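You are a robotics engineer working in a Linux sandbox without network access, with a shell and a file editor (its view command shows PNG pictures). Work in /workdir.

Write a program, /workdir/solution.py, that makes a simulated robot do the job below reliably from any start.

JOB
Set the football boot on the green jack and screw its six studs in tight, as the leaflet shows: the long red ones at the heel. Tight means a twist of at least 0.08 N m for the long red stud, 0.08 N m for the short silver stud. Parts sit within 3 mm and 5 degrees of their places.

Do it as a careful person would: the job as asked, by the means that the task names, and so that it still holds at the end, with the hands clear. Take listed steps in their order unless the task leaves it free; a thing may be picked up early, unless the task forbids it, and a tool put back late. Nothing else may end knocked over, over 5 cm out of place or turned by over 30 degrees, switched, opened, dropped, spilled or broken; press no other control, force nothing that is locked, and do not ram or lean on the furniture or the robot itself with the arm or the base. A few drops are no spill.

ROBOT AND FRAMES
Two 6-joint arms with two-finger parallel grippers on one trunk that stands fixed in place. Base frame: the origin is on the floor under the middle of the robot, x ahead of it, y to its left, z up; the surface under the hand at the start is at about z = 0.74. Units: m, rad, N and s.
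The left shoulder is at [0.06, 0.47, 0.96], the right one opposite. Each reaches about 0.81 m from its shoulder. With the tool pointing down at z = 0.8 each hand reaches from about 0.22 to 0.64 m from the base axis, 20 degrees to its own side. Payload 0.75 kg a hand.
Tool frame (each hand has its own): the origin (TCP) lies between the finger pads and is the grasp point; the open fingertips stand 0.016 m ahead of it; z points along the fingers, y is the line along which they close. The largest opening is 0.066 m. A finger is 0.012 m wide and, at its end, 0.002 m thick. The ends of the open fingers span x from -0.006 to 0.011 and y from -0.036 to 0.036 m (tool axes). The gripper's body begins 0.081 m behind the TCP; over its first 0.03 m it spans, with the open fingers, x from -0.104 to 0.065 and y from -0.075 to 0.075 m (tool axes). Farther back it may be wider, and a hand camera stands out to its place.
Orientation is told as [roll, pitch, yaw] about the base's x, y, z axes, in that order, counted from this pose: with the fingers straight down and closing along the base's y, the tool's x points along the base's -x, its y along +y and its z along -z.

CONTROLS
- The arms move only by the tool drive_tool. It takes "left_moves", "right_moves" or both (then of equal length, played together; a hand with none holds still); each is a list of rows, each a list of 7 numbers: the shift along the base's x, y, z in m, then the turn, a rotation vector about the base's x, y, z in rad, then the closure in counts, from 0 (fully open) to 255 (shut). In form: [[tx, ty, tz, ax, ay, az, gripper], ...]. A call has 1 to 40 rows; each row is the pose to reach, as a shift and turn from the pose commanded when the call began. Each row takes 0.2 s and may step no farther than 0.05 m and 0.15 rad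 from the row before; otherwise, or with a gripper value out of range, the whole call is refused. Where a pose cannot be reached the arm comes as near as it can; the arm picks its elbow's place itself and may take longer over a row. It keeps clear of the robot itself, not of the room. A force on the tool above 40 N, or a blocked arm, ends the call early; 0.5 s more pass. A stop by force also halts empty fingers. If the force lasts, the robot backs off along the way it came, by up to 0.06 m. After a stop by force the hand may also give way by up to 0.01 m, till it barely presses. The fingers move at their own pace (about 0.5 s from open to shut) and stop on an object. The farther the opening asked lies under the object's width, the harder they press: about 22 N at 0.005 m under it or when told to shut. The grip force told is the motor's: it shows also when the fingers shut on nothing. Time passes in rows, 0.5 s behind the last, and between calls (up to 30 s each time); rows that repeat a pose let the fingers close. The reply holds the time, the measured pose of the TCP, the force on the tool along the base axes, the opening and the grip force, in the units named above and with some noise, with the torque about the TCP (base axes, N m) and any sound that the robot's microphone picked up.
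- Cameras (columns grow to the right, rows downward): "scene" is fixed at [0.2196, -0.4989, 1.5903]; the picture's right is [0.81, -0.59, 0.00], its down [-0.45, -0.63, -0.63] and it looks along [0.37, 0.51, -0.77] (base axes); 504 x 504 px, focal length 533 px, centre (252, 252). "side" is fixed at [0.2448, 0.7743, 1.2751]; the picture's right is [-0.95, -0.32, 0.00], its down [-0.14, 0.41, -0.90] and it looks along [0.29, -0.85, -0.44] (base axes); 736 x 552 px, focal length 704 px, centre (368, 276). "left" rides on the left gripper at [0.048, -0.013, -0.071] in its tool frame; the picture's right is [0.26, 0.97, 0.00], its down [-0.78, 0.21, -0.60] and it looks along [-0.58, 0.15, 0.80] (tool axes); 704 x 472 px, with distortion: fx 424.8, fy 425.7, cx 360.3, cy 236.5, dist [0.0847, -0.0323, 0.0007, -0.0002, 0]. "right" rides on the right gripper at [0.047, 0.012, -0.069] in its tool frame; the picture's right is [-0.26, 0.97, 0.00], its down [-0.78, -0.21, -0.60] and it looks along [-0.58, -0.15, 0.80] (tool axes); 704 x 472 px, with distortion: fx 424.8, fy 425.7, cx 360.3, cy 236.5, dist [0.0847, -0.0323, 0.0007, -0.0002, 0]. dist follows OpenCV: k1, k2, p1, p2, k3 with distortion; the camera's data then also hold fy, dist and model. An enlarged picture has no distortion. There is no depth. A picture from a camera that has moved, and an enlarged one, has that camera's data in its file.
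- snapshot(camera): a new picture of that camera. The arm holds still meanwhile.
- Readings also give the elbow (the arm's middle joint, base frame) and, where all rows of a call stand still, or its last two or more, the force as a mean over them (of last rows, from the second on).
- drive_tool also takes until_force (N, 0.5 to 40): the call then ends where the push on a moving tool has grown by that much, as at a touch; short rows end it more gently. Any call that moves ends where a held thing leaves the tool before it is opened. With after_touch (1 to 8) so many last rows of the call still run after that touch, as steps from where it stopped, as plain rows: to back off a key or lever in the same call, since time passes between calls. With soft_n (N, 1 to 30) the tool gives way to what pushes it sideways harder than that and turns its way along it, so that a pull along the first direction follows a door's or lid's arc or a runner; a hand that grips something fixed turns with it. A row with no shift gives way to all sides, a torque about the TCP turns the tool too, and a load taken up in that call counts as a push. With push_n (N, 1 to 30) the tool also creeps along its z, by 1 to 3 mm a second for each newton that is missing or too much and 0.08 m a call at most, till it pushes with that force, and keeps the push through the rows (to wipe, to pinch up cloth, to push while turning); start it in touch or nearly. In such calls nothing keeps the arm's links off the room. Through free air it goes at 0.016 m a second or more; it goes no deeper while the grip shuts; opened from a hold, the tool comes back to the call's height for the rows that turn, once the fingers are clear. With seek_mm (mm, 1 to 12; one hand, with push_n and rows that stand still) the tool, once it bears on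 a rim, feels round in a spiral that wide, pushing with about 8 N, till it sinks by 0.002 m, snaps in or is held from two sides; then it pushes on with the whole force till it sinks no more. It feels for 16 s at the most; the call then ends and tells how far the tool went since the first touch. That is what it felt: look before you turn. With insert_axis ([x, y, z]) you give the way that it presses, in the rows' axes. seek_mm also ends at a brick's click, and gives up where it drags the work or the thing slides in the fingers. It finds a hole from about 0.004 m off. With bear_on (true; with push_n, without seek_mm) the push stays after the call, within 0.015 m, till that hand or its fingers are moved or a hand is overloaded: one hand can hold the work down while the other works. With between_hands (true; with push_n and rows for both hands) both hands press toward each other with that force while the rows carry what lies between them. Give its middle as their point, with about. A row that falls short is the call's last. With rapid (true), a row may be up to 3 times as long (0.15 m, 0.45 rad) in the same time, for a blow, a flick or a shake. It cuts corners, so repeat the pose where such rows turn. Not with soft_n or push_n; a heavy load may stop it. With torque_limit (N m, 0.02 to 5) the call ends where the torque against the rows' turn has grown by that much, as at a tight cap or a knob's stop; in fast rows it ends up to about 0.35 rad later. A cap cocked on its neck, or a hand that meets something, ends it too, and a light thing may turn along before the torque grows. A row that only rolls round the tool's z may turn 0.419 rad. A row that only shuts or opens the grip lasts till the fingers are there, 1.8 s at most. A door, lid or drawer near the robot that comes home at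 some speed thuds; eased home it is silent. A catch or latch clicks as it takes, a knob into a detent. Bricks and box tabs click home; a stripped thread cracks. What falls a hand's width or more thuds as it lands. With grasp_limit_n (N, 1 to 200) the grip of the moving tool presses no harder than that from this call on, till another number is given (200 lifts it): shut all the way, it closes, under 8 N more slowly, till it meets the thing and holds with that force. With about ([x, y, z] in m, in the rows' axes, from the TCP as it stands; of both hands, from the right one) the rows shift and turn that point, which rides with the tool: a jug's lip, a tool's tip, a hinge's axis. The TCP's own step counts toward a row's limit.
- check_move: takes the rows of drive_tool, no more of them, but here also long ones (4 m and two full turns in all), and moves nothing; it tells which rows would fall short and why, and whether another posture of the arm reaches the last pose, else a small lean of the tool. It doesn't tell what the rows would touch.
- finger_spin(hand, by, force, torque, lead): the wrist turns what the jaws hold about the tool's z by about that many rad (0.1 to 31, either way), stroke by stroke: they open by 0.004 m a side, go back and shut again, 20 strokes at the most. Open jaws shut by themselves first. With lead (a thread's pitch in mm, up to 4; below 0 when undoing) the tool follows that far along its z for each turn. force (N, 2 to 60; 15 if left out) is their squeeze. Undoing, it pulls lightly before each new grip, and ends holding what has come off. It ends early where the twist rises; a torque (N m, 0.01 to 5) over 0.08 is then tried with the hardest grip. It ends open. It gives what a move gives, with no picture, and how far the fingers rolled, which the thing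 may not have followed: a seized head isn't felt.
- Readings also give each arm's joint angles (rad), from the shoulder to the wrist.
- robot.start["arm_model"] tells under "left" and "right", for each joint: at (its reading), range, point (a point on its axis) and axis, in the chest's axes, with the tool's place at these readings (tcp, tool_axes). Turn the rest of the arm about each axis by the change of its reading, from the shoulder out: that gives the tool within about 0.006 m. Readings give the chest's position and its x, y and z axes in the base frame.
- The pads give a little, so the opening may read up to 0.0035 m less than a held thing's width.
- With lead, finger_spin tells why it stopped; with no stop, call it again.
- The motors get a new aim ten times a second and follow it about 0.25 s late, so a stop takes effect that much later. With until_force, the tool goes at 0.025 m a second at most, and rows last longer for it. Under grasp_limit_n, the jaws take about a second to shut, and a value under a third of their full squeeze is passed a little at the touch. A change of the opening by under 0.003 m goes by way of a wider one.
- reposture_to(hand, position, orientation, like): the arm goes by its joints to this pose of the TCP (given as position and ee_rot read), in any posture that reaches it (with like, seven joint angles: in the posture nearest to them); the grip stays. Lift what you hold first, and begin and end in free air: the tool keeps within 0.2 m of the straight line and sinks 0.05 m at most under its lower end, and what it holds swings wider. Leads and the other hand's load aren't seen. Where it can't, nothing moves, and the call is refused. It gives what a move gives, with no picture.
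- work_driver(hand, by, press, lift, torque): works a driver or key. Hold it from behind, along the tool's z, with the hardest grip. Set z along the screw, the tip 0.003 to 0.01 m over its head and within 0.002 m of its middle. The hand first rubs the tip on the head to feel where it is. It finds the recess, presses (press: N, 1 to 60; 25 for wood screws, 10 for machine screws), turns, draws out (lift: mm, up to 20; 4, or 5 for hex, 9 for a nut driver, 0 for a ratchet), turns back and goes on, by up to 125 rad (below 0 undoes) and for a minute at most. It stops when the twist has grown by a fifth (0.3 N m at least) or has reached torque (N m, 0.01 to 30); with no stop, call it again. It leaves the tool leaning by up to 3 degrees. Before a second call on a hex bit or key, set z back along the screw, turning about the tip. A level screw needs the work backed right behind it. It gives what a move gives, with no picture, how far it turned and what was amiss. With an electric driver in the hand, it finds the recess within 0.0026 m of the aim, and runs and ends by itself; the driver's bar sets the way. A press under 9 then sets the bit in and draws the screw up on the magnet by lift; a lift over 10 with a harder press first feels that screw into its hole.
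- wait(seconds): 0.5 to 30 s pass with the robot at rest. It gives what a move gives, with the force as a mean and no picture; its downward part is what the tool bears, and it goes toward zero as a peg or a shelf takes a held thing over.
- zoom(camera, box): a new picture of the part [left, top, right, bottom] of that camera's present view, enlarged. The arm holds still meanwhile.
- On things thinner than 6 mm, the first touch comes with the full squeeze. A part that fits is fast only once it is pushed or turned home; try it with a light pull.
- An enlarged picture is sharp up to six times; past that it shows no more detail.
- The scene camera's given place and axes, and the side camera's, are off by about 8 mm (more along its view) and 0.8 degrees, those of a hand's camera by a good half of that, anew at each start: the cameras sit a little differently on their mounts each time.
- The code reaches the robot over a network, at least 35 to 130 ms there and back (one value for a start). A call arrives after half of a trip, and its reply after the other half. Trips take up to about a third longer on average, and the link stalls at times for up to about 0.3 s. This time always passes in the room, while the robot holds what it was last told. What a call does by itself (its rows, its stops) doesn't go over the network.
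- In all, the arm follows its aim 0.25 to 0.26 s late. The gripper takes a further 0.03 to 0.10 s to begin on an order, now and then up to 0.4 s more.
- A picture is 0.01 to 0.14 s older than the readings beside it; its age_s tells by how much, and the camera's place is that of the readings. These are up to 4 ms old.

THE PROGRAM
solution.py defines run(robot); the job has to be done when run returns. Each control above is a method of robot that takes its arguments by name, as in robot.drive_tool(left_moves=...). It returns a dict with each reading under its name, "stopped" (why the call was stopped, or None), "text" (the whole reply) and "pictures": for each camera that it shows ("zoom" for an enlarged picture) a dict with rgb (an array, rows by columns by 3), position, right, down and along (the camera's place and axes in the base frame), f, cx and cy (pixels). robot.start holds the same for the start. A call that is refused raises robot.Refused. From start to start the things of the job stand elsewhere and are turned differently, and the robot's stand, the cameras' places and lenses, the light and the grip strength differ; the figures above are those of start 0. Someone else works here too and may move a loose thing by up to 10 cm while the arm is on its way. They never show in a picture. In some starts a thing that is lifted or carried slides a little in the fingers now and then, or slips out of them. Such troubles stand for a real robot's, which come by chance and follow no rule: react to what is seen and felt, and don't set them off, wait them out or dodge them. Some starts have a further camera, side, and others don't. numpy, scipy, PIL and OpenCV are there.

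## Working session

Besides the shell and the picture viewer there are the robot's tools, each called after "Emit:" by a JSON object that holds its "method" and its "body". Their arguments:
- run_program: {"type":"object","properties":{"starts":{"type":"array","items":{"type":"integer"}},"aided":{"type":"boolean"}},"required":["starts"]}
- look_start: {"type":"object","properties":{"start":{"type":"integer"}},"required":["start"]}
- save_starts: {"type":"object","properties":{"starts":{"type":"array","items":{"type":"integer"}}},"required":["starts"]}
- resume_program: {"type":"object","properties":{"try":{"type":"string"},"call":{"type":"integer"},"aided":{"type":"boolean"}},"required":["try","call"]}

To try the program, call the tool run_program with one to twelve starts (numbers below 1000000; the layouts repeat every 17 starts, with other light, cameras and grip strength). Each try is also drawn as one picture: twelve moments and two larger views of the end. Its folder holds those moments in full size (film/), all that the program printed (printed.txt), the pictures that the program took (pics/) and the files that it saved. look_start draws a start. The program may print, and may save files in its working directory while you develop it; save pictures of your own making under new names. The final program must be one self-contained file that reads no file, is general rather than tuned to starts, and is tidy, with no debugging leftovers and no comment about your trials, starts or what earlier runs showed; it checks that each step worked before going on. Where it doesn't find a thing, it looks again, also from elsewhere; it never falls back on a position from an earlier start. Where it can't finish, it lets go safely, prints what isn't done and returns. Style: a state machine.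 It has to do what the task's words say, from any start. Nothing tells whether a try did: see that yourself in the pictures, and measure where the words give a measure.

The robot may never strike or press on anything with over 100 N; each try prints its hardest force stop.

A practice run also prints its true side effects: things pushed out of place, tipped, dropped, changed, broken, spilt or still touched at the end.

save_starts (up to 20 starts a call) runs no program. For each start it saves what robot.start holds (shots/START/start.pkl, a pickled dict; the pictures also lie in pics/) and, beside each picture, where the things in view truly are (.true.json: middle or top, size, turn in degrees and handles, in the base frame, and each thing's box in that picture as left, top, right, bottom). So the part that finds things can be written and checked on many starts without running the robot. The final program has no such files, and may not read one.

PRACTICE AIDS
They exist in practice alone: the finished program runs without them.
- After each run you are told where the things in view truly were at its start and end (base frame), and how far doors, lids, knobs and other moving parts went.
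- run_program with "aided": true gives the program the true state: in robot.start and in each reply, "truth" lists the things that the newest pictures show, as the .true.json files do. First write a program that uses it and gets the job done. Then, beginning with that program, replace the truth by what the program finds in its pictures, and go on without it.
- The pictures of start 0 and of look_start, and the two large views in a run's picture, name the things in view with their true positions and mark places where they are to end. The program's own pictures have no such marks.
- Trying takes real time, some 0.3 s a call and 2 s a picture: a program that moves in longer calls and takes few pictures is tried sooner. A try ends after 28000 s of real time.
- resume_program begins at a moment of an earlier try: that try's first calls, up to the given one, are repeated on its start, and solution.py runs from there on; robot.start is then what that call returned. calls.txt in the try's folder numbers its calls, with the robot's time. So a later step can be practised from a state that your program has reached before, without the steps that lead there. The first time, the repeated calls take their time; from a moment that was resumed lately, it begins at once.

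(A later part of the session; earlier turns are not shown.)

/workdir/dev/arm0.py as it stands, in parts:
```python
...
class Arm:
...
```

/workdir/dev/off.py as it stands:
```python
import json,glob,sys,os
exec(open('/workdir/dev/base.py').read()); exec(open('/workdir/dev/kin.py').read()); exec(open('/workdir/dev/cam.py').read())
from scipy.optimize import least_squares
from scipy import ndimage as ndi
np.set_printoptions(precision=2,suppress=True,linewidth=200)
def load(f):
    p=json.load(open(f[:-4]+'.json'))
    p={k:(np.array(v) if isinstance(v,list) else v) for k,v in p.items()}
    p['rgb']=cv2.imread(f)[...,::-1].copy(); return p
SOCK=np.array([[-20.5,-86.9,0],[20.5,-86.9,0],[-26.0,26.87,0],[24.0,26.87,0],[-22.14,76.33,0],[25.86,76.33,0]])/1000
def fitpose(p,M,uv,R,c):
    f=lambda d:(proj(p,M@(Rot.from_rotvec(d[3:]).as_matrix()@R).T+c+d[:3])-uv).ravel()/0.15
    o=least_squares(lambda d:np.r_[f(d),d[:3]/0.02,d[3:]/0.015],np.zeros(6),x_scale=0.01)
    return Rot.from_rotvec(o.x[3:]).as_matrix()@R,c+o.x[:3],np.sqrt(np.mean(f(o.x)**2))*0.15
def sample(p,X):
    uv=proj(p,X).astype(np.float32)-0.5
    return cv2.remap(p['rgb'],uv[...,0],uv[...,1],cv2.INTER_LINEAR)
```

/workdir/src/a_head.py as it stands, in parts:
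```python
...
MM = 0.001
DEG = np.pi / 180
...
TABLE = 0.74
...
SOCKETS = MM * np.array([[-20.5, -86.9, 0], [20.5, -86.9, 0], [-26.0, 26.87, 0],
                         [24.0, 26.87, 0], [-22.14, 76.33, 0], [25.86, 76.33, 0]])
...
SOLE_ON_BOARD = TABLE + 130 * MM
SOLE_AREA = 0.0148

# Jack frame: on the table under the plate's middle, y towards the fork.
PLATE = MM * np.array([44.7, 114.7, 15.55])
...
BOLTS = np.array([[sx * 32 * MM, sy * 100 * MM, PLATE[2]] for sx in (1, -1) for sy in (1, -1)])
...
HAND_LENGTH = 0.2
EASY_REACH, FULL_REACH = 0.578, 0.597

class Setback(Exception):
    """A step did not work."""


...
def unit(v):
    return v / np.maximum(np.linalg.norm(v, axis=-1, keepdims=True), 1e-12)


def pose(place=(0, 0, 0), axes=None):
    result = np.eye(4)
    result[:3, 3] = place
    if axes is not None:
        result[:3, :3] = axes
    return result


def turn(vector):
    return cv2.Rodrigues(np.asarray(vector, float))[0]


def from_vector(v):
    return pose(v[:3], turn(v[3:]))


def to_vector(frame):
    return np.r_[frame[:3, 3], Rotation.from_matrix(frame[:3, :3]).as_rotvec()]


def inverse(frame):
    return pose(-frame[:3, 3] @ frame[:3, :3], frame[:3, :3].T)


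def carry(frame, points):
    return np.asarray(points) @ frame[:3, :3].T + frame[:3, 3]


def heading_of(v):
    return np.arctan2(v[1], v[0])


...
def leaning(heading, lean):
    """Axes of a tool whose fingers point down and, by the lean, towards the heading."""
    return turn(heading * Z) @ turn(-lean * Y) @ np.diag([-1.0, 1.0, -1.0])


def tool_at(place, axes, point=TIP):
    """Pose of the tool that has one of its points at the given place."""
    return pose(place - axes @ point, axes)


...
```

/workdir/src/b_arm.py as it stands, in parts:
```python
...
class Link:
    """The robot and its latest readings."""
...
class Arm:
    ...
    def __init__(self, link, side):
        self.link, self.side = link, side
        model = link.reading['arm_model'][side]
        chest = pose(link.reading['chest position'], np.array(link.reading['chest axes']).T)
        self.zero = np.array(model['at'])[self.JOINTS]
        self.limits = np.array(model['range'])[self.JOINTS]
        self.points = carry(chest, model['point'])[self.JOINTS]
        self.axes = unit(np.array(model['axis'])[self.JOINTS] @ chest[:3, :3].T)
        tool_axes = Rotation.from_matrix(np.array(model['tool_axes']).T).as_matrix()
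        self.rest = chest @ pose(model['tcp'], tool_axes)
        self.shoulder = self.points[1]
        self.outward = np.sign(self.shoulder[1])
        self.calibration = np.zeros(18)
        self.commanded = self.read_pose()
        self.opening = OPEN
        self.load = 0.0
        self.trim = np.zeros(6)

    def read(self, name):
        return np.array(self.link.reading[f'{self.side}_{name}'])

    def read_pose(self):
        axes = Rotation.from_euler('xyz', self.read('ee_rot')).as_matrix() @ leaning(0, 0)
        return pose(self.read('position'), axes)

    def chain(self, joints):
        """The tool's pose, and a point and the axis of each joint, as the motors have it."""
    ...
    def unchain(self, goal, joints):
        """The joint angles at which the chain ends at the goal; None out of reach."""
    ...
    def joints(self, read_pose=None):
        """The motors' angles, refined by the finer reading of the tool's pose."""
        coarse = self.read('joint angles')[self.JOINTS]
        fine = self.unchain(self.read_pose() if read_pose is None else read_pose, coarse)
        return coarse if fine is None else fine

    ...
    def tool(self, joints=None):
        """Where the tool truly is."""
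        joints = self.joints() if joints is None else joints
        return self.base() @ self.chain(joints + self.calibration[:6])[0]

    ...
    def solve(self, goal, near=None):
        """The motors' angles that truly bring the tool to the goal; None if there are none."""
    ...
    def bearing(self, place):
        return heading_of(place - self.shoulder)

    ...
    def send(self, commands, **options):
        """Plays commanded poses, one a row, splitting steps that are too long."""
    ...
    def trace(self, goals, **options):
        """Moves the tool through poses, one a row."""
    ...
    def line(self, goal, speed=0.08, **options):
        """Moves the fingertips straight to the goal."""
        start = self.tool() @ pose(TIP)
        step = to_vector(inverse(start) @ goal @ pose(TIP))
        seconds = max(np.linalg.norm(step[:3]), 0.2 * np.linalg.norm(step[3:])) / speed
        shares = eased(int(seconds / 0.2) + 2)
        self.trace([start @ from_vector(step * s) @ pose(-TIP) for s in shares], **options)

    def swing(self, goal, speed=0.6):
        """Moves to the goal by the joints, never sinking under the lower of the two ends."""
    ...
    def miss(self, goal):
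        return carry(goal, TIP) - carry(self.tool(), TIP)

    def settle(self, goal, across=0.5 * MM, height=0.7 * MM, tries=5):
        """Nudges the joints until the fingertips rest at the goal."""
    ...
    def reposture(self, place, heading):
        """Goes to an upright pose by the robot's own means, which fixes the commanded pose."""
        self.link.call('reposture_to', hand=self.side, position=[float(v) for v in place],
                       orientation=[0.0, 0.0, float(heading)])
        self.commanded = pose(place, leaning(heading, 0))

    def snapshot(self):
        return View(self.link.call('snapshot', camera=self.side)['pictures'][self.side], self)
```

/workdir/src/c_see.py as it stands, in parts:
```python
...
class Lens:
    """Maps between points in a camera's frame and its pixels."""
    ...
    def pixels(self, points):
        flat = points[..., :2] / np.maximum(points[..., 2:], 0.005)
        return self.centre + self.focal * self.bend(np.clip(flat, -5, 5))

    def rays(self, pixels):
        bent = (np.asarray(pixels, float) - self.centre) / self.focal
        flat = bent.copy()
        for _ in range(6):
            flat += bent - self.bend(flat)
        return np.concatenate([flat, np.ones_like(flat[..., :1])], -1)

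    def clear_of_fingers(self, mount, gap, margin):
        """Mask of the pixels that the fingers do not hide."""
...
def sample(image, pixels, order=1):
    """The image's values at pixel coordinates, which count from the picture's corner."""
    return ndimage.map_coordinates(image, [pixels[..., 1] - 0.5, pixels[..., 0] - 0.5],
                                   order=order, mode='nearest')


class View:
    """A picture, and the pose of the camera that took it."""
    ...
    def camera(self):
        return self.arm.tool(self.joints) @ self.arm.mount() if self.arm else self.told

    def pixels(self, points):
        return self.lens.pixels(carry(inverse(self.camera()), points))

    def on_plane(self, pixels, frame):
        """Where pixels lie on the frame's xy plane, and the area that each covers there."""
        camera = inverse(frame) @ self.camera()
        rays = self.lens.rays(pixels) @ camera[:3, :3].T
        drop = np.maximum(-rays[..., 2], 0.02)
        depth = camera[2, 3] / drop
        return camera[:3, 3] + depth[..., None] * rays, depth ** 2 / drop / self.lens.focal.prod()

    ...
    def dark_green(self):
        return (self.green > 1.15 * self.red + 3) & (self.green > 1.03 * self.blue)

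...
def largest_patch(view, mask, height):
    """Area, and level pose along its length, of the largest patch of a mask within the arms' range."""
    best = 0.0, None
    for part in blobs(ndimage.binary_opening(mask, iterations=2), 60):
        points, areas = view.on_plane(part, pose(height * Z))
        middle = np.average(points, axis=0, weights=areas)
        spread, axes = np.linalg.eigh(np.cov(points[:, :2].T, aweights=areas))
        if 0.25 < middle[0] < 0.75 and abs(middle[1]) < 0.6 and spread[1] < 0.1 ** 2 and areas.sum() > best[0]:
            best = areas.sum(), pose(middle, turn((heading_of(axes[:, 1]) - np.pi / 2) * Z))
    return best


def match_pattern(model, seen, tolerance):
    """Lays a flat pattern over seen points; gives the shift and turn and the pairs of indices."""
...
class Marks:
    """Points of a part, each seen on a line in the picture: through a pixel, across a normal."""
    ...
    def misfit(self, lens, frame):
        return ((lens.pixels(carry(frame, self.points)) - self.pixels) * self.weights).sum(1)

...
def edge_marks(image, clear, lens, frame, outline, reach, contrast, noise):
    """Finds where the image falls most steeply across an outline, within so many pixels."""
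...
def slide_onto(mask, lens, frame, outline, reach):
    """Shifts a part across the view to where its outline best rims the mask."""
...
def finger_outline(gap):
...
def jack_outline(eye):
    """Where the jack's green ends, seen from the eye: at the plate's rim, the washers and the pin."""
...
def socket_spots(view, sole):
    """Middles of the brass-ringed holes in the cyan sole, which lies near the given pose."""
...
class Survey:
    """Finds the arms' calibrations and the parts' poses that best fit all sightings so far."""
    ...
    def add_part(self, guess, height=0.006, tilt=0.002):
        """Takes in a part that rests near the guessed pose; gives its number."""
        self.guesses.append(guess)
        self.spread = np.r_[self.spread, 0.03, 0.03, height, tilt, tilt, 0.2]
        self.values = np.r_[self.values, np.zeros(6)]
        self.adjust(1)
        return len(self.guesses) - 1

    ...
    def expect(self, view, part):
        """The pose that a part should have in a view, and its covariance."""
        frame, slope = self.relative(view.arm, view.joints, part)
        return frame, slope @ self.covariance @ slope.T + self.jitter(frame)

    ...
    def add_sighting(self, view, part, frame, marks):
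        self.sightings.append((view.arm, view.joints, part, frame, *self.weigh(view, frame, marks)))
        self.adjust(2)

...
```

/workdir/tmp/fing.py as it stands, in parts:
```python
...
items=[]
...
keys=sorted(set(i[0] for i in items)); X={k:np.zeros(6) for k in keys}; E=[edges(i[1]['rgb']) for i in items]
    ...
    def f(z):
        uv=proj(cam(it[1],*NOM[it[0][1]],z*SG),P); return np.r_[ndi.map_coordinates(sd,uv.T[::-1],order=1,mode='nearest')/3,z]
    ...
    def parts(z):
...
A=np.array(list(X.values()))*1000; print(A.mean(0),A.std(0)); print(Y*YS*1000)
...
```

View /workdir/tmp/a.png

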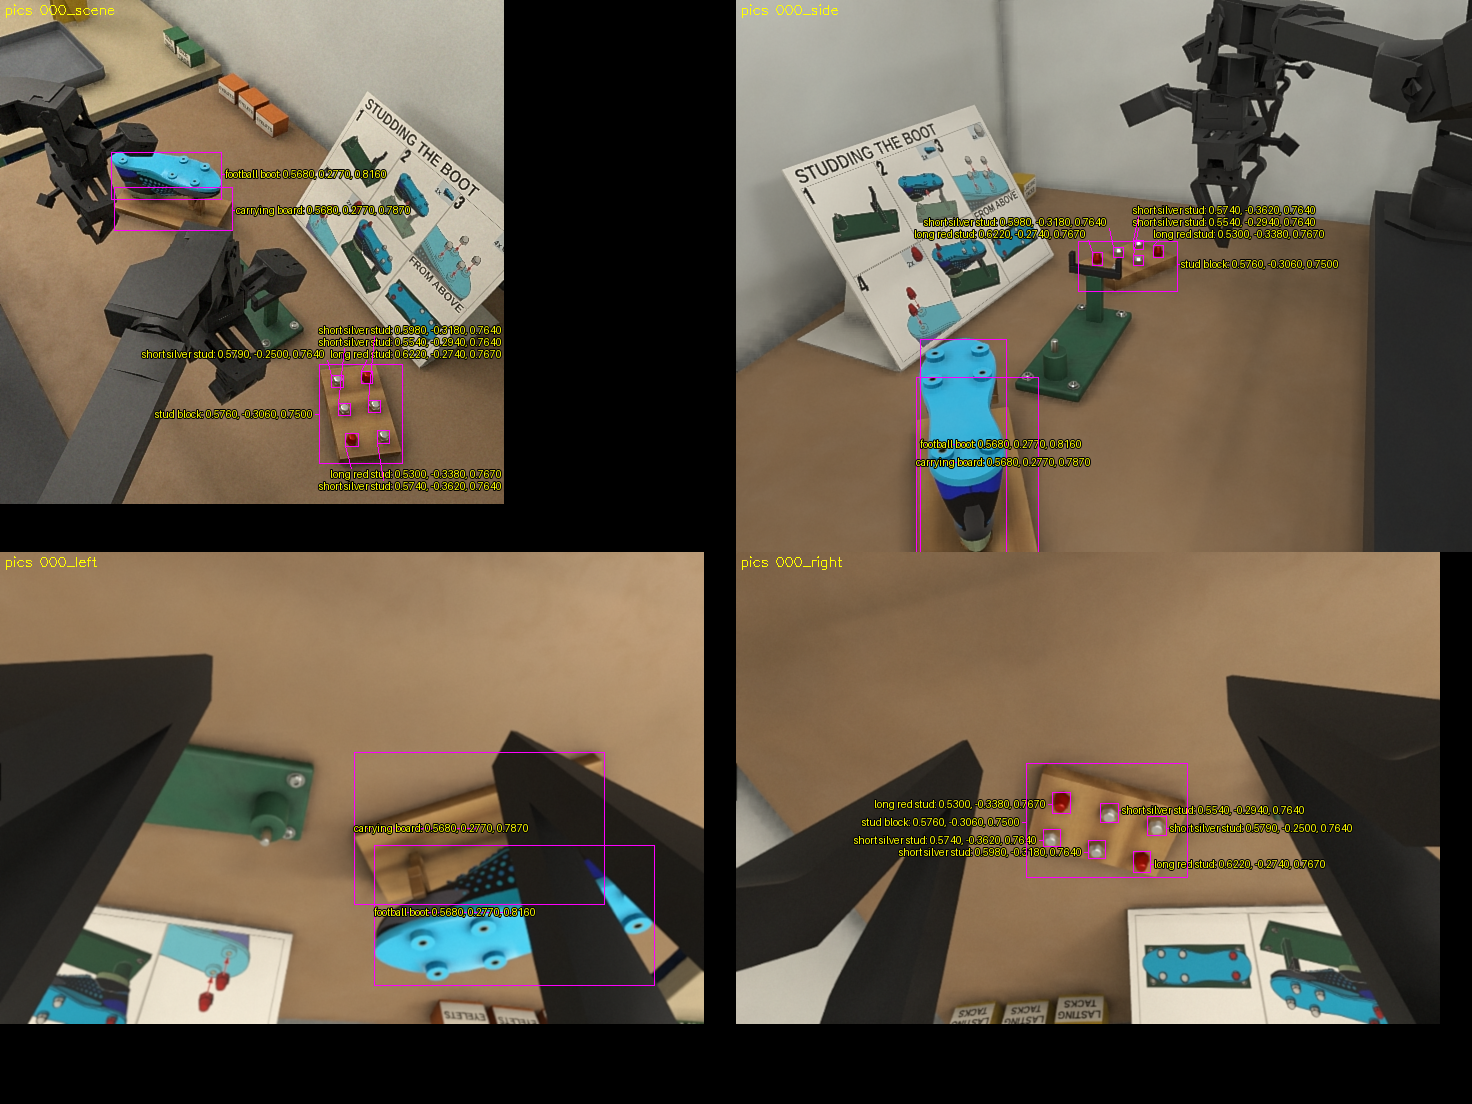

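```bash
cd /workdir && cat > dev/lib.py <<'EOF'
import glob,json,pickle,sys,os,time
for _f in sorted(glob.glob('/workdir/src/*.py')): exec(compile(open(_f).read(),_f,'exec'))
np.set_printoptions(precision=2,suppress=True,linewidth=200)
def load(f):
    p=json.load(open(f[:-4]+'.json'))
    p={k:(np.array(v) if isinstance(v,list) else v) for k,v in p.items()}
    p['rgb']=cv2.imread(f)[...,::-1].copy(); return p
class FakeRobot:
    class Refused(Exception): pass
    def __init__(s,start): s.start=start
EOF
cat > tmp/t1.py <<'EOF'
exec(open('/workdir/dev/lib.py').read())
for run in ['007_start2','007_start11']:
    log=pickle.load(open(f'runs/{run}/log.pkl','rb'))
    link=Link(FakeRobot(log[0][2])); A={s:Arm(link,s) for s in('left','right')}
    D={'left':[],'right':[]}
    for n,k,r in log:
        if 'left_position' in r: link.reading=r
        for s in D:
            if s in r['pictures']:
                p=r['pictures'][s]; T=pose(p['position'],np.array([p['right'],p['down'],p['along']]).T)@inverse(from_vector(MOUNTS[s]))
                R=A[s].read_pose(); D[s].append(np.r_[T[:3,3]-R[:3,3],to_vector(T@inverse(R))[3:],to_vector(inverse(R)@T)]*1000)
    for s in D:
        d=np.array(D[s]); print(s,'first',d[0],'\n mean',d.mean(0),'\n sd',d.std(0))
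print(log[5][2].keys()); print(log[4][2]['text'], log[3][2]['text'])
EOF
python tmp/t1.py; head -12 runs/007_start2/calls.txt | cut -c1-200; cat tmp/fing.py | head -60
```

```text
left first [ 0.93  0.5   0.09 -0.04 -1.57 -1.36 -0.93  0.51 -0.09  0.02 -1.59  1.34] 
 mean [ 0.62  0.38  0.07  0.13 -0.82 -0.93 -0.2   0.53 -0.09 -0.17 -0.46  1.08] 
 sd [0.2  0.22 0.2  0.62 0.73 0.57 0.46 0.31 0.19 0.74 0.69 0.6 ]
right first [-0.26 -0.88  0.24 -0.68  0.03 -0.99  0.26 -0.88 -0.23  0.67  0.04  1.  ] 
 mean [-0.04 -1.    0.16  0.67 -0.94 -0.98  0.86 -0.12 -0.53  1.09 -0.69  0.69] 
 sd [0.3  0.15 0.23 0.81 0.56 0.5  0.19 0.28 0.22 0.61 0.87 0.5 ]
left first [ 0.13  0.94  0.2   1.1  -1.4   1.98 -0.12  0.94 -0.19 -1.09 -1.37 -2.  ] 
 mean [ 0.14  1.14  0.01  0.81 -0.53  1.35  0.33  0.78 -0.34 -1.18 -0.26 -0.87] 
 sd [0.21 0.25 0.17 0.6  0.74 0.84 0.59 0.41 0.35 0.93 0.93 0.64]
right first [ 0.49 -0.63  0.29  0.62 -1.35  2.1  -0.49 -0.63 -0.29 -0.59 -1.37 -2.1 ] 
 mean [ 0.21 -0.87  0.04  0.72 -0.65  1.24  0.52 -0.65 -0.26 -0.32 -0.99 -1.14] 
 sd [0.22 0.18 0.17 0.64 0.64 0.79 0.3  0.17 0.22 0.83 0.52 0.76]
dict_keys(['stopped', 'text', 'time', 'left_position', 'left_ee_rot', 'left_ft_force', 'left_moment', 'left_finger_gap', 'left_grasp_force', 'left_joint angles', 'left_elbow', 'right_position', 'right_ee_rot', 'right_ft_force', 'right_moment', 'right_finger_gap', 'right_grasp_force', 'right_joint angles', 'right_elbow', "left joints allow a turn about the tool's z of", 'chest position', 'chest axes', 'truth', 'pictures', 'qc', 'qd', 'd'])
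taken time: 6.5
left_position: [0.3297, 0.245, 1.0051]
left_ee_rot: [0.011, -0.014, -0.925]
left_ft_force: [-5.0, 3.9, -2.8]
left_moment: [-0.21, -0.08, 0.0]
left_finger_gap: 0.0661
left_grasp_force: 0.0
left_joint angles: [0.698, -0.021, 0.0, 1.78, -0.007, 1.367, -0.225]
left_elbow: [0.1009, 0.4358, 1.2611]
right_position: [0.3494, -0.3993, 0.9943]
right_ee_rot: [-0.007, 0.021, 0.0]
right_ft_force: [5.3, 2.5, 1.0]
right_moment: [-0.04, 0.17, -0.05]
right_finger_gap: 0.0661
right_grasp_force: 0.1
right_joint angles: [0.241, -0.159, 0.0, 1.972, -0.002, 1.353, 0.241]
right_elbow: [0.0711, -0.4671, 1.2658]
left joints allow a turn about the tool's z of: [2.793, -3.142]
chest position: [0.0001, 0.0001, 0.96]
chest axes: [[1.0, 0.0, 0.0], [0.0, 1.0, 0.0], [0.0, 0.0, 1.0]]
1 2.2 s reposture_to
2 3.5 s reposture_to
3 7.1 s drive_tool
4 7.2 s snapshot
5 10.4 s drive_tool
6 10.5 s snapshot
7 12.9 s drive_tool
8 13.0 s snapshot
9 15.3 s drive_tool
10 15.4 s snapshot
11 17.2 s drive_tool
12 17.3 s snapshot
exec(open('dev/off.py').read())
from scipy.sparse import lil_matrix
def edges(rgb):
    # three silhouette segments of each finger as subpixel points
    g=rgb.astype(np.float32).max(2); gs=cv2.GaussianBlur(g,(0,0),1.0)
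    bg=np.median(gs[20:70,200:500]); m=ndi.binary_opening(gs<0.42*bg,iterations=2)
    sd=ndi.distance_transform_edt(~m)-ndi.distance_transform_edt(m)
    return gs,sd
def model(F,gap):
    x1,x2,zt,t,ax,ay,bx,by,y0=F; P=[];T=[]
    for sg in (-1,1):
        for a,d,ss in (([x1,t,zt],[ax,ay,-1],np.linspace(.002,.022,10)),([x1,0,zt],[-1,0,0],np.linspace(.25,.75,4)*(x1-x2)),([x2,0,zt],[bx,by,-1],np.linspace(.002,.022,10))):
            p=np.array(a)+ss[:,None]*np.array(d)+[0,gap/2+y0,0]; P.append(p*[1,sg,1]); T.append(np.tile(np.array(d)*[1,sg,1]*sg*(1 if a[1]>0 else -1),(len(ss),1)))
    return np.vstack(P),np.vstack(T)
def cam(p,cp,cR,x):
    C=Rot.from_rotvec(x[3:]).as_matrix()@cR; return dict(p,position=cp+x[:3],right=C[:,0],down=C[:,1],along=C[:,2])
def search(g,uv,n,reach):
    s=np.arange(-reach,reach+.01,0.25); Q=uv[:,None]+s[None,:,None]*n[:,None]-0.5
    v=ndi.map_coordinates(g,[Q[...,1],Q[...,0]],order=1,mode='nearest'); d=ndi.gaussian_filter1d(v,3,axis=1,order=1)
    i=d.argmax(1); return uv+s[i][:,None]*n, d.max(1)*4
F=np.array([.008,-.002,.016,.002,.21,.41,-.34,.09,0])
items=[]
for s in range(17):
    d=pickle.load(open(f'shots/{s}/start.pkl','rb'))
    for h in ('left','right'):
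        K=Kin(d,h); p=d['pictures'][h]; items.append([(s,h),p,0.066,K.R.T@(p['position']-K.tcp),K.R.T@np.array([p['right'],p['down'],p['along']]).T])
NOM={}
for h in ('left','right'):
    NOM[h]=(np.mean([i[3] for i in items if i[0][1]==h],0),Rot.from_matrix(np.array([i[4] for i in items if i[0][1]==h])).mean().as_matrix())
    print(h,NOM[h][0]*1000,np.std([i[3] for i in items if i[0][1]==h],0)*1000)
for f,gap in (('003_left',.0329),('006_left',.017),('004_right',.0329),('007_right',.017)):
    items.append([(0,f[4:]),load(f'runs/004_start0/pics/{f}.png'),gap])
keys=sorted(set(i[0] for i in items)); X={k:np.zeros(6) for k in keys}; E=[edges(i[1]['rgb']) for i in items]
SG=np.r_[[.004]*3,[.006]*3]
for it,(gs,sd) in zip(items[:34],E):
    P,T=model(F,it[2])
    def f(z):
        uv=proj(cam(it[1],*NOM[it[0][1]],z*SG),P); return np.r_[ndi.map_coordinates(sd,uv.T[::-1],order=1,mode='nearest')/3,z]
    X[it[0]]=least_squares(f,np.zeros(6),diff_step=None,loss='soft_l1').x*SG
out=pickle.load(open('tmp/err.pkl','rb')); KD=[]
for run,(st,D,Rb,c) in out.items():
    for h in ('left','right'):
        K=Kin(st,h); rows=[]
        for hh,last,p,ok,uv,x in D:
            if hh==h:
                R=Rot.from_matrix(np.array([p['right'],p['down'],p['along']]).T).as_matrix()@NOM[h][1].T
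                rows.append((K.ik(p['position']-R@NOM[h][0],R,jq(last,h)),p,ok,uv))
        if len(rows)>20: KD.append(((int(run.split('start')[1]),h),K,rows,Rb,c))
FS=np.array([.01,.01,.01,.002,.2,.2,.2,.1,.001]); F0=F.copy(); Y=np.zeros((len(KD),12)); YS=np.r_[[.03]*6,[.006]*3,.003,.003,.005]
for reach in (9,4,3):
    O=[]
    for it,(gs,sd) in zip(items,E):
        P,T=model(F,it[2]); c=cam(it[1],*NOM[it[0][1]],X[it[0]]); uv=proj(c,P); t=proj(c,P+1e-4*T)-uv; t/=np.linalg.norm(t,axis=1)[:,None]; n=np.c_[t[:,1],-t[:,0]]
        q,st=search(gs,uv,n,reach); w=st>12
        side=np.sign(P[:,1]); w&=((np.arange(48)%24)<10)|(side*c['position'][1]<it[2]/2-0.003)
        O.append((q,n,w))
    nk=len(keys)
    def parts(z):
        Fz=F0+z[:9]*FS; Z=z[9:9+6*nk].reshape(-1,6); r=[]
        for it,(q,n,w) in zip(items,O):
```

```bash
cd /workdir && python - <<'EOF'
import re
s=open('src/b_arm.py').read()
s=s.replace("""        self.calibration = np.zeros(18)
        self.commanded""","""        self.calibration = np.zeros(18)
        self.reading_offset = np.zeros(3)
        self.commanded""")
s=s.replace("""        fine = self.unchain(self.read_pose() if read_pose is None else read_pose, coarse)
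""","""        if read_pose is None:
            read_pose = pose(self.reading_offset) @ self.read_pose()
        fine = self.unchain(read_pose, coarse)
""")
s=s.replace("""    def snapshot(self):
        return View(self.link.call('snapshot', camera=self.side)['pictures'][self.side], self)
""","""    def pause(self, rows=2):
        self.send([self.commanded] * rows)

    def snapshot(self):
        view = View(self.link.call('snapshot', camera=self.side)['pictures'][self.side], self)
        offset = self.chain(view.joints)[0][:3, 3] - self.read('position')
        self.reading_offset = (self.reading_offset + offset) / 2
        return view
""")
open('src/b_arm.py','w').write(s)
EOF
cat > src/d_look.py <<'EOF'
# ---------------------------------------------------------------- looking

class Bench:
    """What is known of the boot, the jack and the stud block, and the ways to look at them."""

    HAND = np.array([[x, y, z] for x, z in ((-0.104, -0.081), (0.075, -0.06), (0, 0.017), (0, -0.2))
                     for y in (-0.06, 0.06)])

    def __init__(self, arms):
        self.arms = arms
        self.survey = Survey(arms)
        self.parts = {}
        self.seated_studs = {}
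        self.random = np.random.default_rng(0)

    def where(self, name):
        return self.survey.where(self.parts[name])

    def put(self, name, guess, **spread):
        self.parts[name] = self.survey.add_part(guess, **spread)

    def viewpoint(self, arm, points, heading, lean, distance, floor):
        """A pose of the tool, about as wished and over the floor, whose camera sees the points."""
        count, middle, mount = 6000, points.mean(0), arm.mount()
        off = self.random.normal(size=(count, 4))
        angles = [heading, -lean, 0] + off[:, :3] * [25 * DEG, 12 * DEG, 12 * DEG]
        axes = Rotation.from_euler('ZYZ', angles).as_matrix() @ leaning(0, 0)
        clear = arm.lens.clear_of_fingers(mount, arm.opening, 22)
        aimed = arm.lens.size * self.random.uniform((0.3, 0.2), (0.7, 0.7), (count, 2))
        sight = carry(mount, unit(arm.lens.rays(aimed)) * distance * np.exp(0.25 * off[:, 3:]))
        places = middle - np.einsum('nij,nj->ni', axes, sight)
        in_tool = np.einsum('nji,nkj->nki', axes, points - places[:, None])
        hidden = 1 - sample(clear, arm.lens.pixels(carry(inverse(mount), in_tool)), 0).mean(1)
        hand = places[:, None] + np.einsum('nij,kj->nki', axes, self.HAND)
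        stretch = np.linalg.norm(places - HAND_LENGTH * axes[:, :, 2] - arm.shoulder, axis=1)
        other = carry(self.other(arm).tool(), self.HAND)
        apart = np.linalg.norm(hand[:, :, None] - other, axis=-1).min((1, 2))
        free = ((hand[..., 2].min(1) > floor) & (hand[..., 0].min(1) > 0.16) & (hand[..., 0].max(1) < 0.64)
                & (apart > 0.09) & (stretch > 0.27) & (stretch < EASY_REACH - 0.008))
        cost = 40 * hidden + (off ** 2).sum(1)
        for k in sorted(np.flatnonzero(free), key=cost.__getitem__)[:60]:
            if arm.solve(pose(places[k], axes[k])) is not None:
                return pose(places[k], axes[k])
        raise Setback(f'the {arm.side} hand finds no place to look from')

    def other(self, arm):
        return self.arms[1 - self.arms.index(arm)]

    def look(self, arm, points, aside=0.0, lean=0.0, distance=0.25, floor=TABLE + 0.19):
        heading = arm.bearing(points.mean(0)) + aside
        arm.swing(self.viewpoint(arm, points, heading, lean, distance, floor))
        return arm.snapshot()

    def see_fingers(self, views):
        """Finds how the camera sits on its hand from the outline of the fingers."""
        view = views[-1]
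        bright = np.max([each.rgb.max(2) for each in views], axis=0)
        outline = finger_outline(view.gap)
        expected, spread = self.survey.expect(view, None)
        frame = slide_onto(bright < 0.42 * np.median(bright[20:70, 200:500]), view.lens, expected, outline, 45)
        for reach in (22, 12, 6, 3):
            marks = edge_marks(-bright, np.ones_like(view.clear), view.lens, frame, outline, reach, 8, 0.5)
            frame = marks.fit(view.lens, frame, expected, spread)
        fitting = np.sum(np.abs(marks.misfit(view.lens, frame)) < 2)
        note('fingers', view.arm.side, fitting, to_vector(inverse(expected) @ frame) * 1000)  # dbg
        if fitting >= 36:
            self.survey.add_sighting(view, None, frame, marks)
        return fitting >= 36

    def spot(self, name, views):
        """Takes in the rough pose of the boot or the jack from the view that shows most of it."""
        colour, height, area = {'boot': (View.cyan, SOLE_ON_BOARD, SOLE_AREA),
                                'jack': (View.dark_green, TABLE + PLATE[2], 4 * PLATE[0] * PLATE[1])}[name]
        seen, guess = max((largest_patch(view, colour(view) & view.clear, height) for view in views),
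                          key=lambda patch: patch[0])
        note('spot', name, seen / area, None if guess is None else to_vector(guess))  # dbg
        if seen < 0.2 * area:
            return None
        if guess[1, 1] > 0:
            guess = guess @ pose(axes=turn(np.pi * Z))
        return guess @ pose(-PLATE[2] * Z * (name == 'jack'))

    def socket_marks(self, view, sole, tolerance):
        """The sockets in a view of a sole that lies in the plane of the given pose, and its pose there."""
        spots = socket_spots(view, sole)
        shift, pairs = match_pattern(SOCKETS, view.on_plane(spots, sole)[0], tolerance)
        sockets, found = np.reshape(pairs, (-1, 2)).astype(int).T
        return Marks.spots(SOCKETS[sockets], spots[found], 0.15), sole @ shift

    def sight(self, view, name, frame, marks, **spread):
        """Adds a sighting of a part, which counts as moved if it is not where it was."""
        surprise = self.survey.surprise(view, self.parts[name], frame, marks)
        note('sight', name, view.arm.side, len(marks.points), 'surprise %.1f' % surprise, 'misfit %.2f' % np.std(marks.misfit(view.lens, frame)), to_vector(inverse(self.survey.expect(view, self.parts[name])[0]) @ frame) * 1000)  # dbg
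        if surprise > 9:
            before, now = self.where(name), view.camera() @ frame
            swivel = heading_of(now[:3, 1]) - heading_of(before[:3, 1])
            self.put(name, pose([*now[:2, 3], before[2, 3]], turn(swivel * Z) @ before[:3, :3]), **spread)
            if self.survey.surprise(view, self.parts[name], frame, marks) > 9:
                return False
        self.survey.add_sighting(view, self.parts[name], frame, marks)
        return True

    def see_boot(self, view, least=4):
        marks, sole = self.socket_marks(view, self.where('boot'), 14 * MM)
        if len(marks.points) < 2 * least:
            note('boot not seen', len(marks.points) // 2)  # dbg
            return False
        spread = self.survey.expect(view, self.parts['boot'])[1] + MOVED
        frame = inverse(view.camera()) @ sole
        frame = marks.fit(view.lens, frame, frame, spread)
        return np.abs(marks.misfit(view.lens, frame)).max() < 6 and self.sight(view, 'boot', frame, marks)

    def see_jack(self, view):
        expected, spread = self.survey.expect(view, self.parts['jack'])
        frame, reaches = expected, (6, 3)
        if np.trace(spread[:3, :3]) > (2 * MM) ** 2:
            frame = slide_onto(view.dark_green(), view.lens, frame, jack_outline(inverse(frame)[:3, 3]), 75)
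            reaches = (25, 18, 12, 8, 5, 3)
        for reach in reaches:
            marks = edge_marks(view.green - 1.15 * view.red, view.clear, view.lens, frame,
                               jack_outline(inverse(frame)[:3, 3]), reach, 4, 0.6)
            frame = marks.fit(view.lens, frame, expected, spread)
        fitting = np.sum(np.abs(marks.misfit(view.lens, frame)) < 2)
        surprise = self.survey.surprise(view, self.parts['jack'], frame, marks)
        note('jack', view.arm.side, fitting, len(marks.points), 'surprise %.1f' % surprise, to_vector(inverse(expected) @ frame) * 1000)  # dbg
        draw('jack', view, marks, frame)  # dbg
        if fitting < 45 or surprise > 9:
            return False
        self.survey.add_sighting(view, self.parts['jack'], frame, marks)
        return True


EOF
cat > src/e_job.py <<'EOF'
# ---------------------------------------------------------------- the job

class Job:
    """The state machine: each state is a method that returns the next one."""

    def __init__(self, robot):
        self.link = Link(robot)
        self.left, self.right = Arm(self.link, 'left'), Arm(self.link, 'right')
        self.bench = Bench([self.left, self.right])
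        self.views = []

    def run(self, state):
        while state:
            checkpoint(self, state)  # dbg
            state = state()

    def park(self, arm):
        arm.swing(pose([0.3, 0.36 * arm.outward, TABLE + 0.29], leaning(0, 0)))

    def look_round(self):
        """Sweeps both cameras over the table, which also shows how they sit on the hands."""
        for arm in self.bench.arms:
            arm.reposture([0.32, 0.26 * arm.outward, TABLE + 0.3], 0)
        for arm in self.bench.arms:
            views = [arm.snapshot()]
            for heading in (-45, 15):
                arm.swing(pose([0.32, 0.22 * arm.outward, TABLE + 0.3], leaning(heading * DEG * arm.outward, 0)))
                views.append(arm.snapshot())
            if not self.bench.see_fingers(views):
                raise Setback(f'the {arm.side} camera does not show its fingers')
            self.views += views
        return self.find_boot

    def find_boot(self):
        bench = self.bench
        self.park(self.right)
        guess = bench.spot('boot', self.views)
        if guess is None:
            raise Setback('the boot is not in view')
        bench.put('boot', guess, height=0.002)
        for aside, lean, distance in ((0, 0, 0.3), (25, 20, 0.24), (-35, 35, 0.22), (-20, 5, 0.22)):
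            view = bench.look(self.left, carry(bench.where('boot'), SOCKETS), aside * DEG, lean * DEG, distance)
            bench.see_boot(view, 5)
        return self.find_jack

    def find_jack(self):
        bench = self.bench
        guess = bench.spot('jack', self.views)
        if guess is None:
            raise Setback('the jack is not in view')
        bench.put('jack', guess, height=0.002)
        for arm in bench.arms:
            for aside, lean in ((0, 0), (20 * arm.outward, 10)):
                points = carry(bench.where('jack'), BOLTS * [1.4, 1.15, 1])
                bench.see_jack(bench.look(arm, points, aside * DEG, lean * DEG, 0.33))
            self.park(arm)
        note('boot', to_vector(bench.where('boot')) * 1000, 'jack', to_vector(bench.where('jack')) * 1000)  # dbg
        note(self.left.calibration * 1000, self.right.calibration * 1000)  # dbg
        return self.reach_for_boot

    def boot_grasp(self):
        """The tool's pose at the boot's waist, leaning sideways only as far as the reach asks."""
        over_jack = self.bench.where('jack') @ pose((SOLE_ON_JACK + 0.02) * Z)
        for sideways in np.arange(0, 26, 2) * DEG:
            axes = turn(sideways * Y)
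            grasp = tool_at(WAIST_EDGE + axes @ (MM * np.array([29, 0, -8])), axes @ leaning(90 * DEG, 40 * DEG))
            if max(self.left.stretch(sole @ grasp) for sole in (over_jack, self.bench.where('boot'))) < EASY_REACH:
                break
        note('sideways', sideways / DEG)  # dbg
        return grasp

    def reach_for_boot(self):
        arm, bench = self.left, self.bench
        self.grasp = self.boot_grasp()
        up = unit(np.cross(self.grasp[:3, 1], Y))
        up *= np.sign(up[2])
        arm.swing(bench.where('boot') @ pose(0.07 * up) @ self.grasp)
        bench.see_boot(arm.snapshot())
        arm.line(bench.where('boot') @ pose(0.035 * up) @ self.grasp)
        bench.see_boot(arm.snapshot())
        arm.line(bench.where('boot') @ self.grasp, 0.04)
        note('miss', arm.miss(bench.where('boot') @ self.grasp) * 1000)  # dbg
        arm.settle(bench.where('boot') @ self.grasp, MM, MM)
        note('miss', arm.miss(bench.where('boot') @ self.grasp) * 1000)  # dbg
        bench.see_boot(arm.snapshot())
        return self.grip_boot

    def grip_boot(self):
        return None


def run(robot):
    job = Job(robot)
    job.run(job.look_round)
EOF
python - <<'EOF'
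s=open('/workdir/src/a_head.py').read()
s=s.replace("SOLE_AREA = 0.0148\n","SOLE_ON_JACK = 161 * MM\nSOLE_AREA = 0.0148\nWAIST_EDGE = MM * np.array([-31, -20, -7])\n")
s=s.replace("\n\nclass Setback","\n# Covariance of the pose of a part that may have been pushed about on the table.\nMOVED = np.diag([0.01, 0.01, 0, 0, 0, 0.1]) ** 2\n\n\nclass Setback")
open('/workdir/src/a_head.py','w').write(s)
s=open('/workdir/src/b_arm.py').read()
s=s.replace("        self.calibration = np.zeros(18)\n","        self.lens = Lens(link.reading['pictures'][side])\n        self.calibration = np.zeros(18)\n")
open('/workdir/src/b_arm.py','w').write(s)
EOF
cat > dev/harness.py <<'EOF'


# ================= development harness
import pickle, io, base64, zlib, traceback, time as _time
np.set_printoptions(precision=2, suppress=True, linewidth=220)
class _Rec:
    def __init__(s, robot, count=0):
        s.r = robot; s.count = count; s.Refused = robot.Refused; s.start = robot.start
        s.log = [('start', {}, s.strip(robot.start))]; s.truth = {}; s.t = 0; s.take(robot.start)
    def take(s, r):
        if r.get('truth'): s.truth = r['truth']
        if 'time' in r: s.t = r['time']
    def strip(s, r):
        r = dict(r); r['pictures'] = {c: {k: v for k, v in p.items() if k != 'rgb'} for c, p in r.get('pictures', {}).items()}; return r
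    def __getattr__(s, n):
        def f(**k):
            s.count += 1
            try: r = getattr(s.r, n)(**k)
            except s.Refused as e:
                s.log.append((n, k, {'refused': str(e), 'pictures': {}})); raise
            s.log.append((n, k, dict(s.strip(r), count=s.count))); s.take(r)
            if r.get('stopped'): note('STOPPED', r['stopped'])
            for key in r:
                if 'sound' in key or 'hear' in key: note('SOUND', key, r[key])
            return r
        return f
_R = None; _notes = []; _cps = []
def note(*a):
    _notes.append(('%d %.0fs ' % (_R.count, _R.t) if _R else '') + ' '.join(('%.4g' % x if isinstance(x, float) else str(x)) for x in a))
def truth(name): return [t for t in _R.truth if name in t['name']]
def peek(cam, place=None, size=0.08):
    if cam not in _CAMS: return
    if place is None: return _R.snapshot(camera=cam)
    p = _CAMS[cam]; d = np.array(place) - p['position']; z = d @ p['along']
    u, v, h = p['cx'] + p['f'] * (d @ p['right']) / z, p['cy'] + p['f'] * (d @ p['down']) / z, p['f'] * size / z
    try: return _R.zoom(camera=cam, box=[int(max(u - h, 0)), int(max(v - h, 0)), int(min(u + h, 2 * p['cx'])), int(min(v + h, 2 * p['cy']))])
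    except _R.Refused: pass
def draw(name, view, marks, frame):
    im = cv2.resize(view.rgb.astype(np.uint8)[..., ::-1], None, fx=2, fy=2)
    for a, b in zip(marks.pixels, view.lens.pixels(carry(frame, marks.points))):
        cv2.circle(im, tuple((2 * a).astype(int).tolist()), 2, (0, 0, 255), -1); cv2.circle(im, tuple((2 * b).astype(int).tolist()), 1, (0, 255, 255), -1)
    cv2.imwrite('dbg_%04d_%s.jpg' % (_R.count, name), im)
class _P(pickle.Pickler):
    def persistent_id(s, o):
        if isinstance(o, _Rec): return 'robot'
        if isinstance(o, type) and globals().get(o.__name__) is o and o.__module__ == Job.__module__: return 'class ' + o.__name__
        if isinstance(o, View): return 'none'
        if isinstance(o, np.ndarray) and o.dtype == np.uint8 and o.size > 100000: return 'none'
class _U(pickle.Unpickler):
    def persistent_load(s, i): return _R if i == 'robot' else None if i == 'none' else globals()[i[6:]]
class _Stop(BaseException): pass
def checkpoint(job, state):
    b = io.BytesIO(); _P(b).dump((job, _CAMS)); _cps.append((_R.count, state.__name__, zlib.compress(b.getvalue())))
    note('=====', state.__name__)
    if _STOP and len(_cps) > 1 and sum(c[1] == _STOP.split(':')[0] for c in _cps[1:]) >= int((_STOP + ':1').split(':')[1]): raise _Stop()
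_plain_run = run
def run(robot):
    global _R, _CAMS
    _R = _Rec(robot, _RESUME[0] if _RESUME else 0)
    try:
        if _RESUME:
            job, _CAMS = _U(io.BytesIO(zlib.decompress(base64.b64decode(_RESUME[2])))).load()
            if 'left_position' in robot.start: job.link.reading = robot.start
            if 'patch' in globals(): patch(job)
            if 'experiment' in globals(): experiment(job)
            else: job.run(getattr(job, _RESUME[1]))
        else:
            _CAMS = {c: p for c, p in _R.log[0][2]['pictures'].items() if c in ('scene', 'side')}
            _plain_run(_R)
    except _Stop: pass
    except Exception:
        note(traceback.format_exc()); print(traceback.format_exc()[-600:])
    finally:
        open('notes.txt', 'w').write('\n'.join(_notes) + '\n')
        pickle.dump(_R.log, open('log.pkl', 'wb')); pickle.dump(_cps, open('cps.pkl', 'wb'))
EOF
cat > build.py <<'EOF'
"""build.py [final] [from=RUN:CALL[:STATE]] [stop=STATE[:N]] [exp=FILE]"""
import sys, glob, pickle, base64, re
opt = dict((a + '=').split('=')[:2] for a in sys.argv[1:])
src = ''.join(open(f).read().rstrip('\n') + '\n\n\n' for f in sorted(glob.glob('/workdir/src/*.py'))).rstrip('\n') + '\n'
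if 'final' in opt:
    src = ''.join(l for l in src.splitlines(True) if not l.rstrip().endswith('# dbg'))
else:
    src += open('/workdir/dev/harness.py').read()
    resume = None
    if 'from' in opt:
        run, call, state = (opt['from'] + ':').split(':')[:3]
        cps = pickle.load(open(f'/workdir/runs/{run}/cps.pkl', 'rb'))
        c = [c for c in cps if c[0] == int(call)]
        c = ([x for x in c if x[1] == state] or c)[0]
        resume = (c[0], state or c[1], base64.b64encode(c[2]).decode()); print('resume', run, resume[:2])
    src += f'_RESUME = {resume!r}\n_STOP = {opt.get("stop")!r}\n'
    if 'exp' in opt: src += open(opt['exp']).read()
compile(src, 'solution.py', 'exec')
open('/workdir/solution.py', 'w').write(src)
EOF
python build.py
```

```text
(no output)
```

Emit:
{"method": "run_program", "body": {"starts": [0,2], "aided": true}}

```text
start 0: the program ran to its end; ended at 19 s after 13 calls; force stops 0; side effects: none; picture: runs/009_start0/film.png
truly, at the start (base frame, m): football boot middle [0.568, 0.277, 0.816], turned -147.0 degrees; long red stud middle [0.53, -0.338, 0.767], turned -119.0 degrees; long red stud middle [0.622, -0.274, 0.767], turned -119.0 degrees; short silver stud middle [0.579, -0.25, 0.764], turned -119.0 degrees; short silver stud middle [0.554, -0.294, 0.764], turned -119.0 degrees; short silver stud middle [0.598, -0.318, 0.764], turned -119.0 degrees; short silver stud middle [0.574, -0.362, 0.764], turned -119.0 degrees; stud block middle [0.576, -0.306, 0.75], turned -119.0 degrees; carrying board middle [0.568, 0.277, 0.787], turned -147.0 degrees
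truly, at the end (base frame, m): football boot middle [0.568, 0.277, 0.816], turned -147.0 degrees; long red stud middle [0.53, -0.338, 0.767], turned -119.0 degrees; long red stud middle [0.622, -0.274, 0.767], turned -119.0 degrees; short silver stud middle [0.579, -0.25, 0.764], turned -119.0 degrees; short silver stud middle [0.554, -0.294, 0.764], turned -119.0 degrees; short silver stud middle [0.598, -0.318, 0.764], turned -119.0 degrees; short silver stud middle [0.574, -0.362, 0.764], turned -119.0 degrees; carrying board middle [0.568, 0.277, 0.787], turned -147.0 degrees; stud block middle [0.576, -0.306, 0.75], turned -119.0 degrees
 ~~~~~~~^^^^^^^^^^^^^^^^
  File "solution.py", line 907, in run
    state = state()
  File "solution.py", line 934, in find_boot
    view = bench.look(self.left, carry(bench.where('boot'), SOCKETS), aside * DEG, lean * DEG, distance)
  File "solution.py", line 811, in look
    arm.swing(self.viewpoint(arm, points, heading, lean, distance, floor))
              ~~~~~~~~~~~~~~^^^^^^^^^^^^^^^^^^^^^^^^^^^^^^^^^^^^^^^^^^^^^
  File "solution.py", line 804, in viewpoint
    raise Setback(f'the {arm.side} hand finds no place to look from')
<run_path>.Setback: the left hand finds no place to look from

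start 2: the program ran to its end; ended at 19 s after 13 calls; force stops 0; side effects: none; picture: runs/009_start2/film.png
truly, at the start (base frame, m): football boot middle [0.444, 0.176, 0.816], turned 165.0 degrees; long red stud middle [0.5, -0.333, 0.767], turned -65.0 degrees; long red stud middle [0.503, -0.221, 0.767], turned -65.0 degrees; short silver stud middle [0.458, -0.242, 0.764], turned -65.0 degrees; short silver stud middle [0.479, -0.288, 0.764], turned -65.0 degrees; short silver stud middle [0.524, -0.267, 0.764], turned -65.0 degrees; short silver stud middle [0.545, -0.312, 0.764], turned -65.0 degrees; stud block middle [0.501, -0.277, 0.75], turned -65.0 degrees; carrying board middle [0.445, 0.176, 0.787], turned 165.0 degrees
truly, at the end (base frame, m): football boot middle [0.444, 0.176, 0.816], turned 165.0 degrees; long red stud middle [0.5, -0.333, 0.767], turned -65.0 degrees; long red stud middle [0.503, -0.221, 0.767], turned -65.0 degrees; short silver stud middle [0.458, -0.242, 0.764], turned -65.0 degrees; short silver stud middle [0.479, -0.288, 0.764], turned -65.0 degrees; short silver stud middle [0.524, -0.267, 0.764], turned -65.0 degrees; short silver stud middle [0.545, -0.312, 0.764], turned -65.0 degrees; carrying board middle [0.445, 0.176, 0.787], turned 165.0 degrees; stud block middle [0.501, -0.277, 0.75], turned -65.0 degrees
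 ~~~~~~~^^^^^^^^^^^^^^^^
  File "solution.py", line 907, in run
    state = state()
  File "solution.py", line 934, in find_boot
    view = bench.look(self.left, carry(bench.where('boot'), SOCKETS), aside * DEG, lean * DEG, distance)
  File "solution.py", line 811, in look
    arm.swing(self.viewpoint(arm, points, heading, lean, distance, floor))
              ~~~~~~~~~~~~~~^^^^^^^^^^^^^^^^^^^^^^^^^^^^^^^^^^^^^^^^^^^^^
  File "solution.py", line 804, in viewpoint
    raise Setback(f'the {arm.side} hand finds no place to look from')
<run_path>.Setback: the left hand finds no place to look from
```

```bash
cd /workdir && cat runs/009_start0/notes.txt | head -8; cat runs/009_start2/notes.txt | head -8; cat > tmp/t1.py <<'EOF'
exec(open('/workdir/dev/lib.py').read())
log=pickle.load(open(f'runs/009_start0/log.pkl','rb'))
st=pickle.load(open('shots/0/start.pkl','rb'))
job=Job(FakeRobot(st)); job.link.reading=log[-1][2]
print(job.left.axes, job.left.limits, job.left.tool(), job.right.tool())
for n,k,r in log:
    if 'left_position' in r: print(n, r['left_position'], r['left_ee_rot'], r['right_position'], r['right_ee_rot'])
EOF
python tmp/t1.py; wc -l solution.py src/*
```

```text
0 0s ===== look_round
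7 9s fingers left 48 [ 2.59 -0.62 -1.36 -2.21  4.17 -1.99]
12 16s fingers right 48 [-6.19 -0.83  9.49 -1.59 -2.36  0.71]
12 16s ===== find_boot
13 19s spot boot 1.258 [ 0.57  0.27 -0.    0.    0.    0.65]
13 19s Traceback (most recent call last):
  File "solution.py", line 1055, in run
    _plain_run(_R)
0 0s ===== look_round
7 10s fingers left 48 [  4.91   3.68 -10.59  -6.16   5.56  -0.63]
12 16s fingers right 48 [-0.2   1.95  5.69 -4.59 -1.34 -2.65]
12 16s ===== find_boot
13 19s spot boot 0.9012 [ 0.42  0.17 -0.    0.    0.   -0.22]
13 19s Traceback (most recent call last):
  File "solution.py", line 1055, in run
    _plain_run(_R)
[[ 0.    0.   -1.  ]
 [ 0.81  0.59  0.  ]
 [ 0.81  0.59  0.  ]
 [-0.59  0.81 -0.01]
 [ 0.81  0.59 -0.  ]
 [ 0.01 -0.01  1.  ]] [[-3.05  3.05]
 [-1.82  1.22]
 [ 0.03  3.11]
 [-3.05  3.05]
 [-1.83  2.2 ]
 [-3.05  3.05]] [[-0.96 -0.26  0.    0.32]
 [-0.26  0.96 -0.    0.22]
 [ 0.   -0.   -1.    1.04]
 [ 0.    0.    0.    1.  ]] [[-1.   -0.    0.    0.3 ]
 [-0.    1.   -0.   -0.36]
 [-0.   -0.   -1.    1.03]
 [ 0.    0.    0.    1.  ]]
start [0.3441, 0.0766, 1.0034] [0.012, 0.011, -0.007] [0.3507, -0.2254, 1.026] [-0.009, 0.012, 0.003]
reposture_to [0.3205, 0.2578, 1.0325] [0.012, 0.019, 0.0] [0.3504, -0.2251, 1.026] [-0.007, 0.014, 0.003]
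reposture_to [0.3203, 0.258, 1.0324] [0.012, 0.019, 0.0] [0.3202, -0.2578, 1.0327] [-0.014, 0.017, 0.002]
drive_tool [0.3211, 0.2209, 1.0388] [0.0, 0.005, -0.785] [0.3199, -0.2585, 1.0319] [-0.014, 0.019, 0.003]
drive_tool [0.3195, 0.2191, 1.0398] [-0.004, 0.0, 0.267] [0.3197, -0.2588, 1.032] [-0.014, 0.017, 0.001]
drive_tool [0.3193, 0.2193, 1.0399] [-0.004, 0.0, 0.267] [0.32, -0.2216, 1.0408] [-0.004, 0.002, 0.787]
drive_tool [0.319, 0.2194, 1.04] [-0.005, 0.0, 0.267] [0.3186, -0.2197, 1.0412] [0.003, 0.003, -0.259]
drive_tool [0.3188, 0.2194, 1.0405] [-0.005, 0.0, 0.267] [0.303, -0.3589, 1.03] [-0.002, 0.0, 0.003]
 1063 solution.py
  123 src/a_head.py
  238 src/b_arm.py
  399 src/c_see.py
  132 src/d_look.py
   94 src/e_job.py
 2049 total
```

```bash
cd /workdir && sed -i 's/best = areas.sum(), pose(middle, turn/best = areas.sum(), pose(middle + height * Z, turn/' src/c_see.py && python build.py
```

```text
(no output)
```

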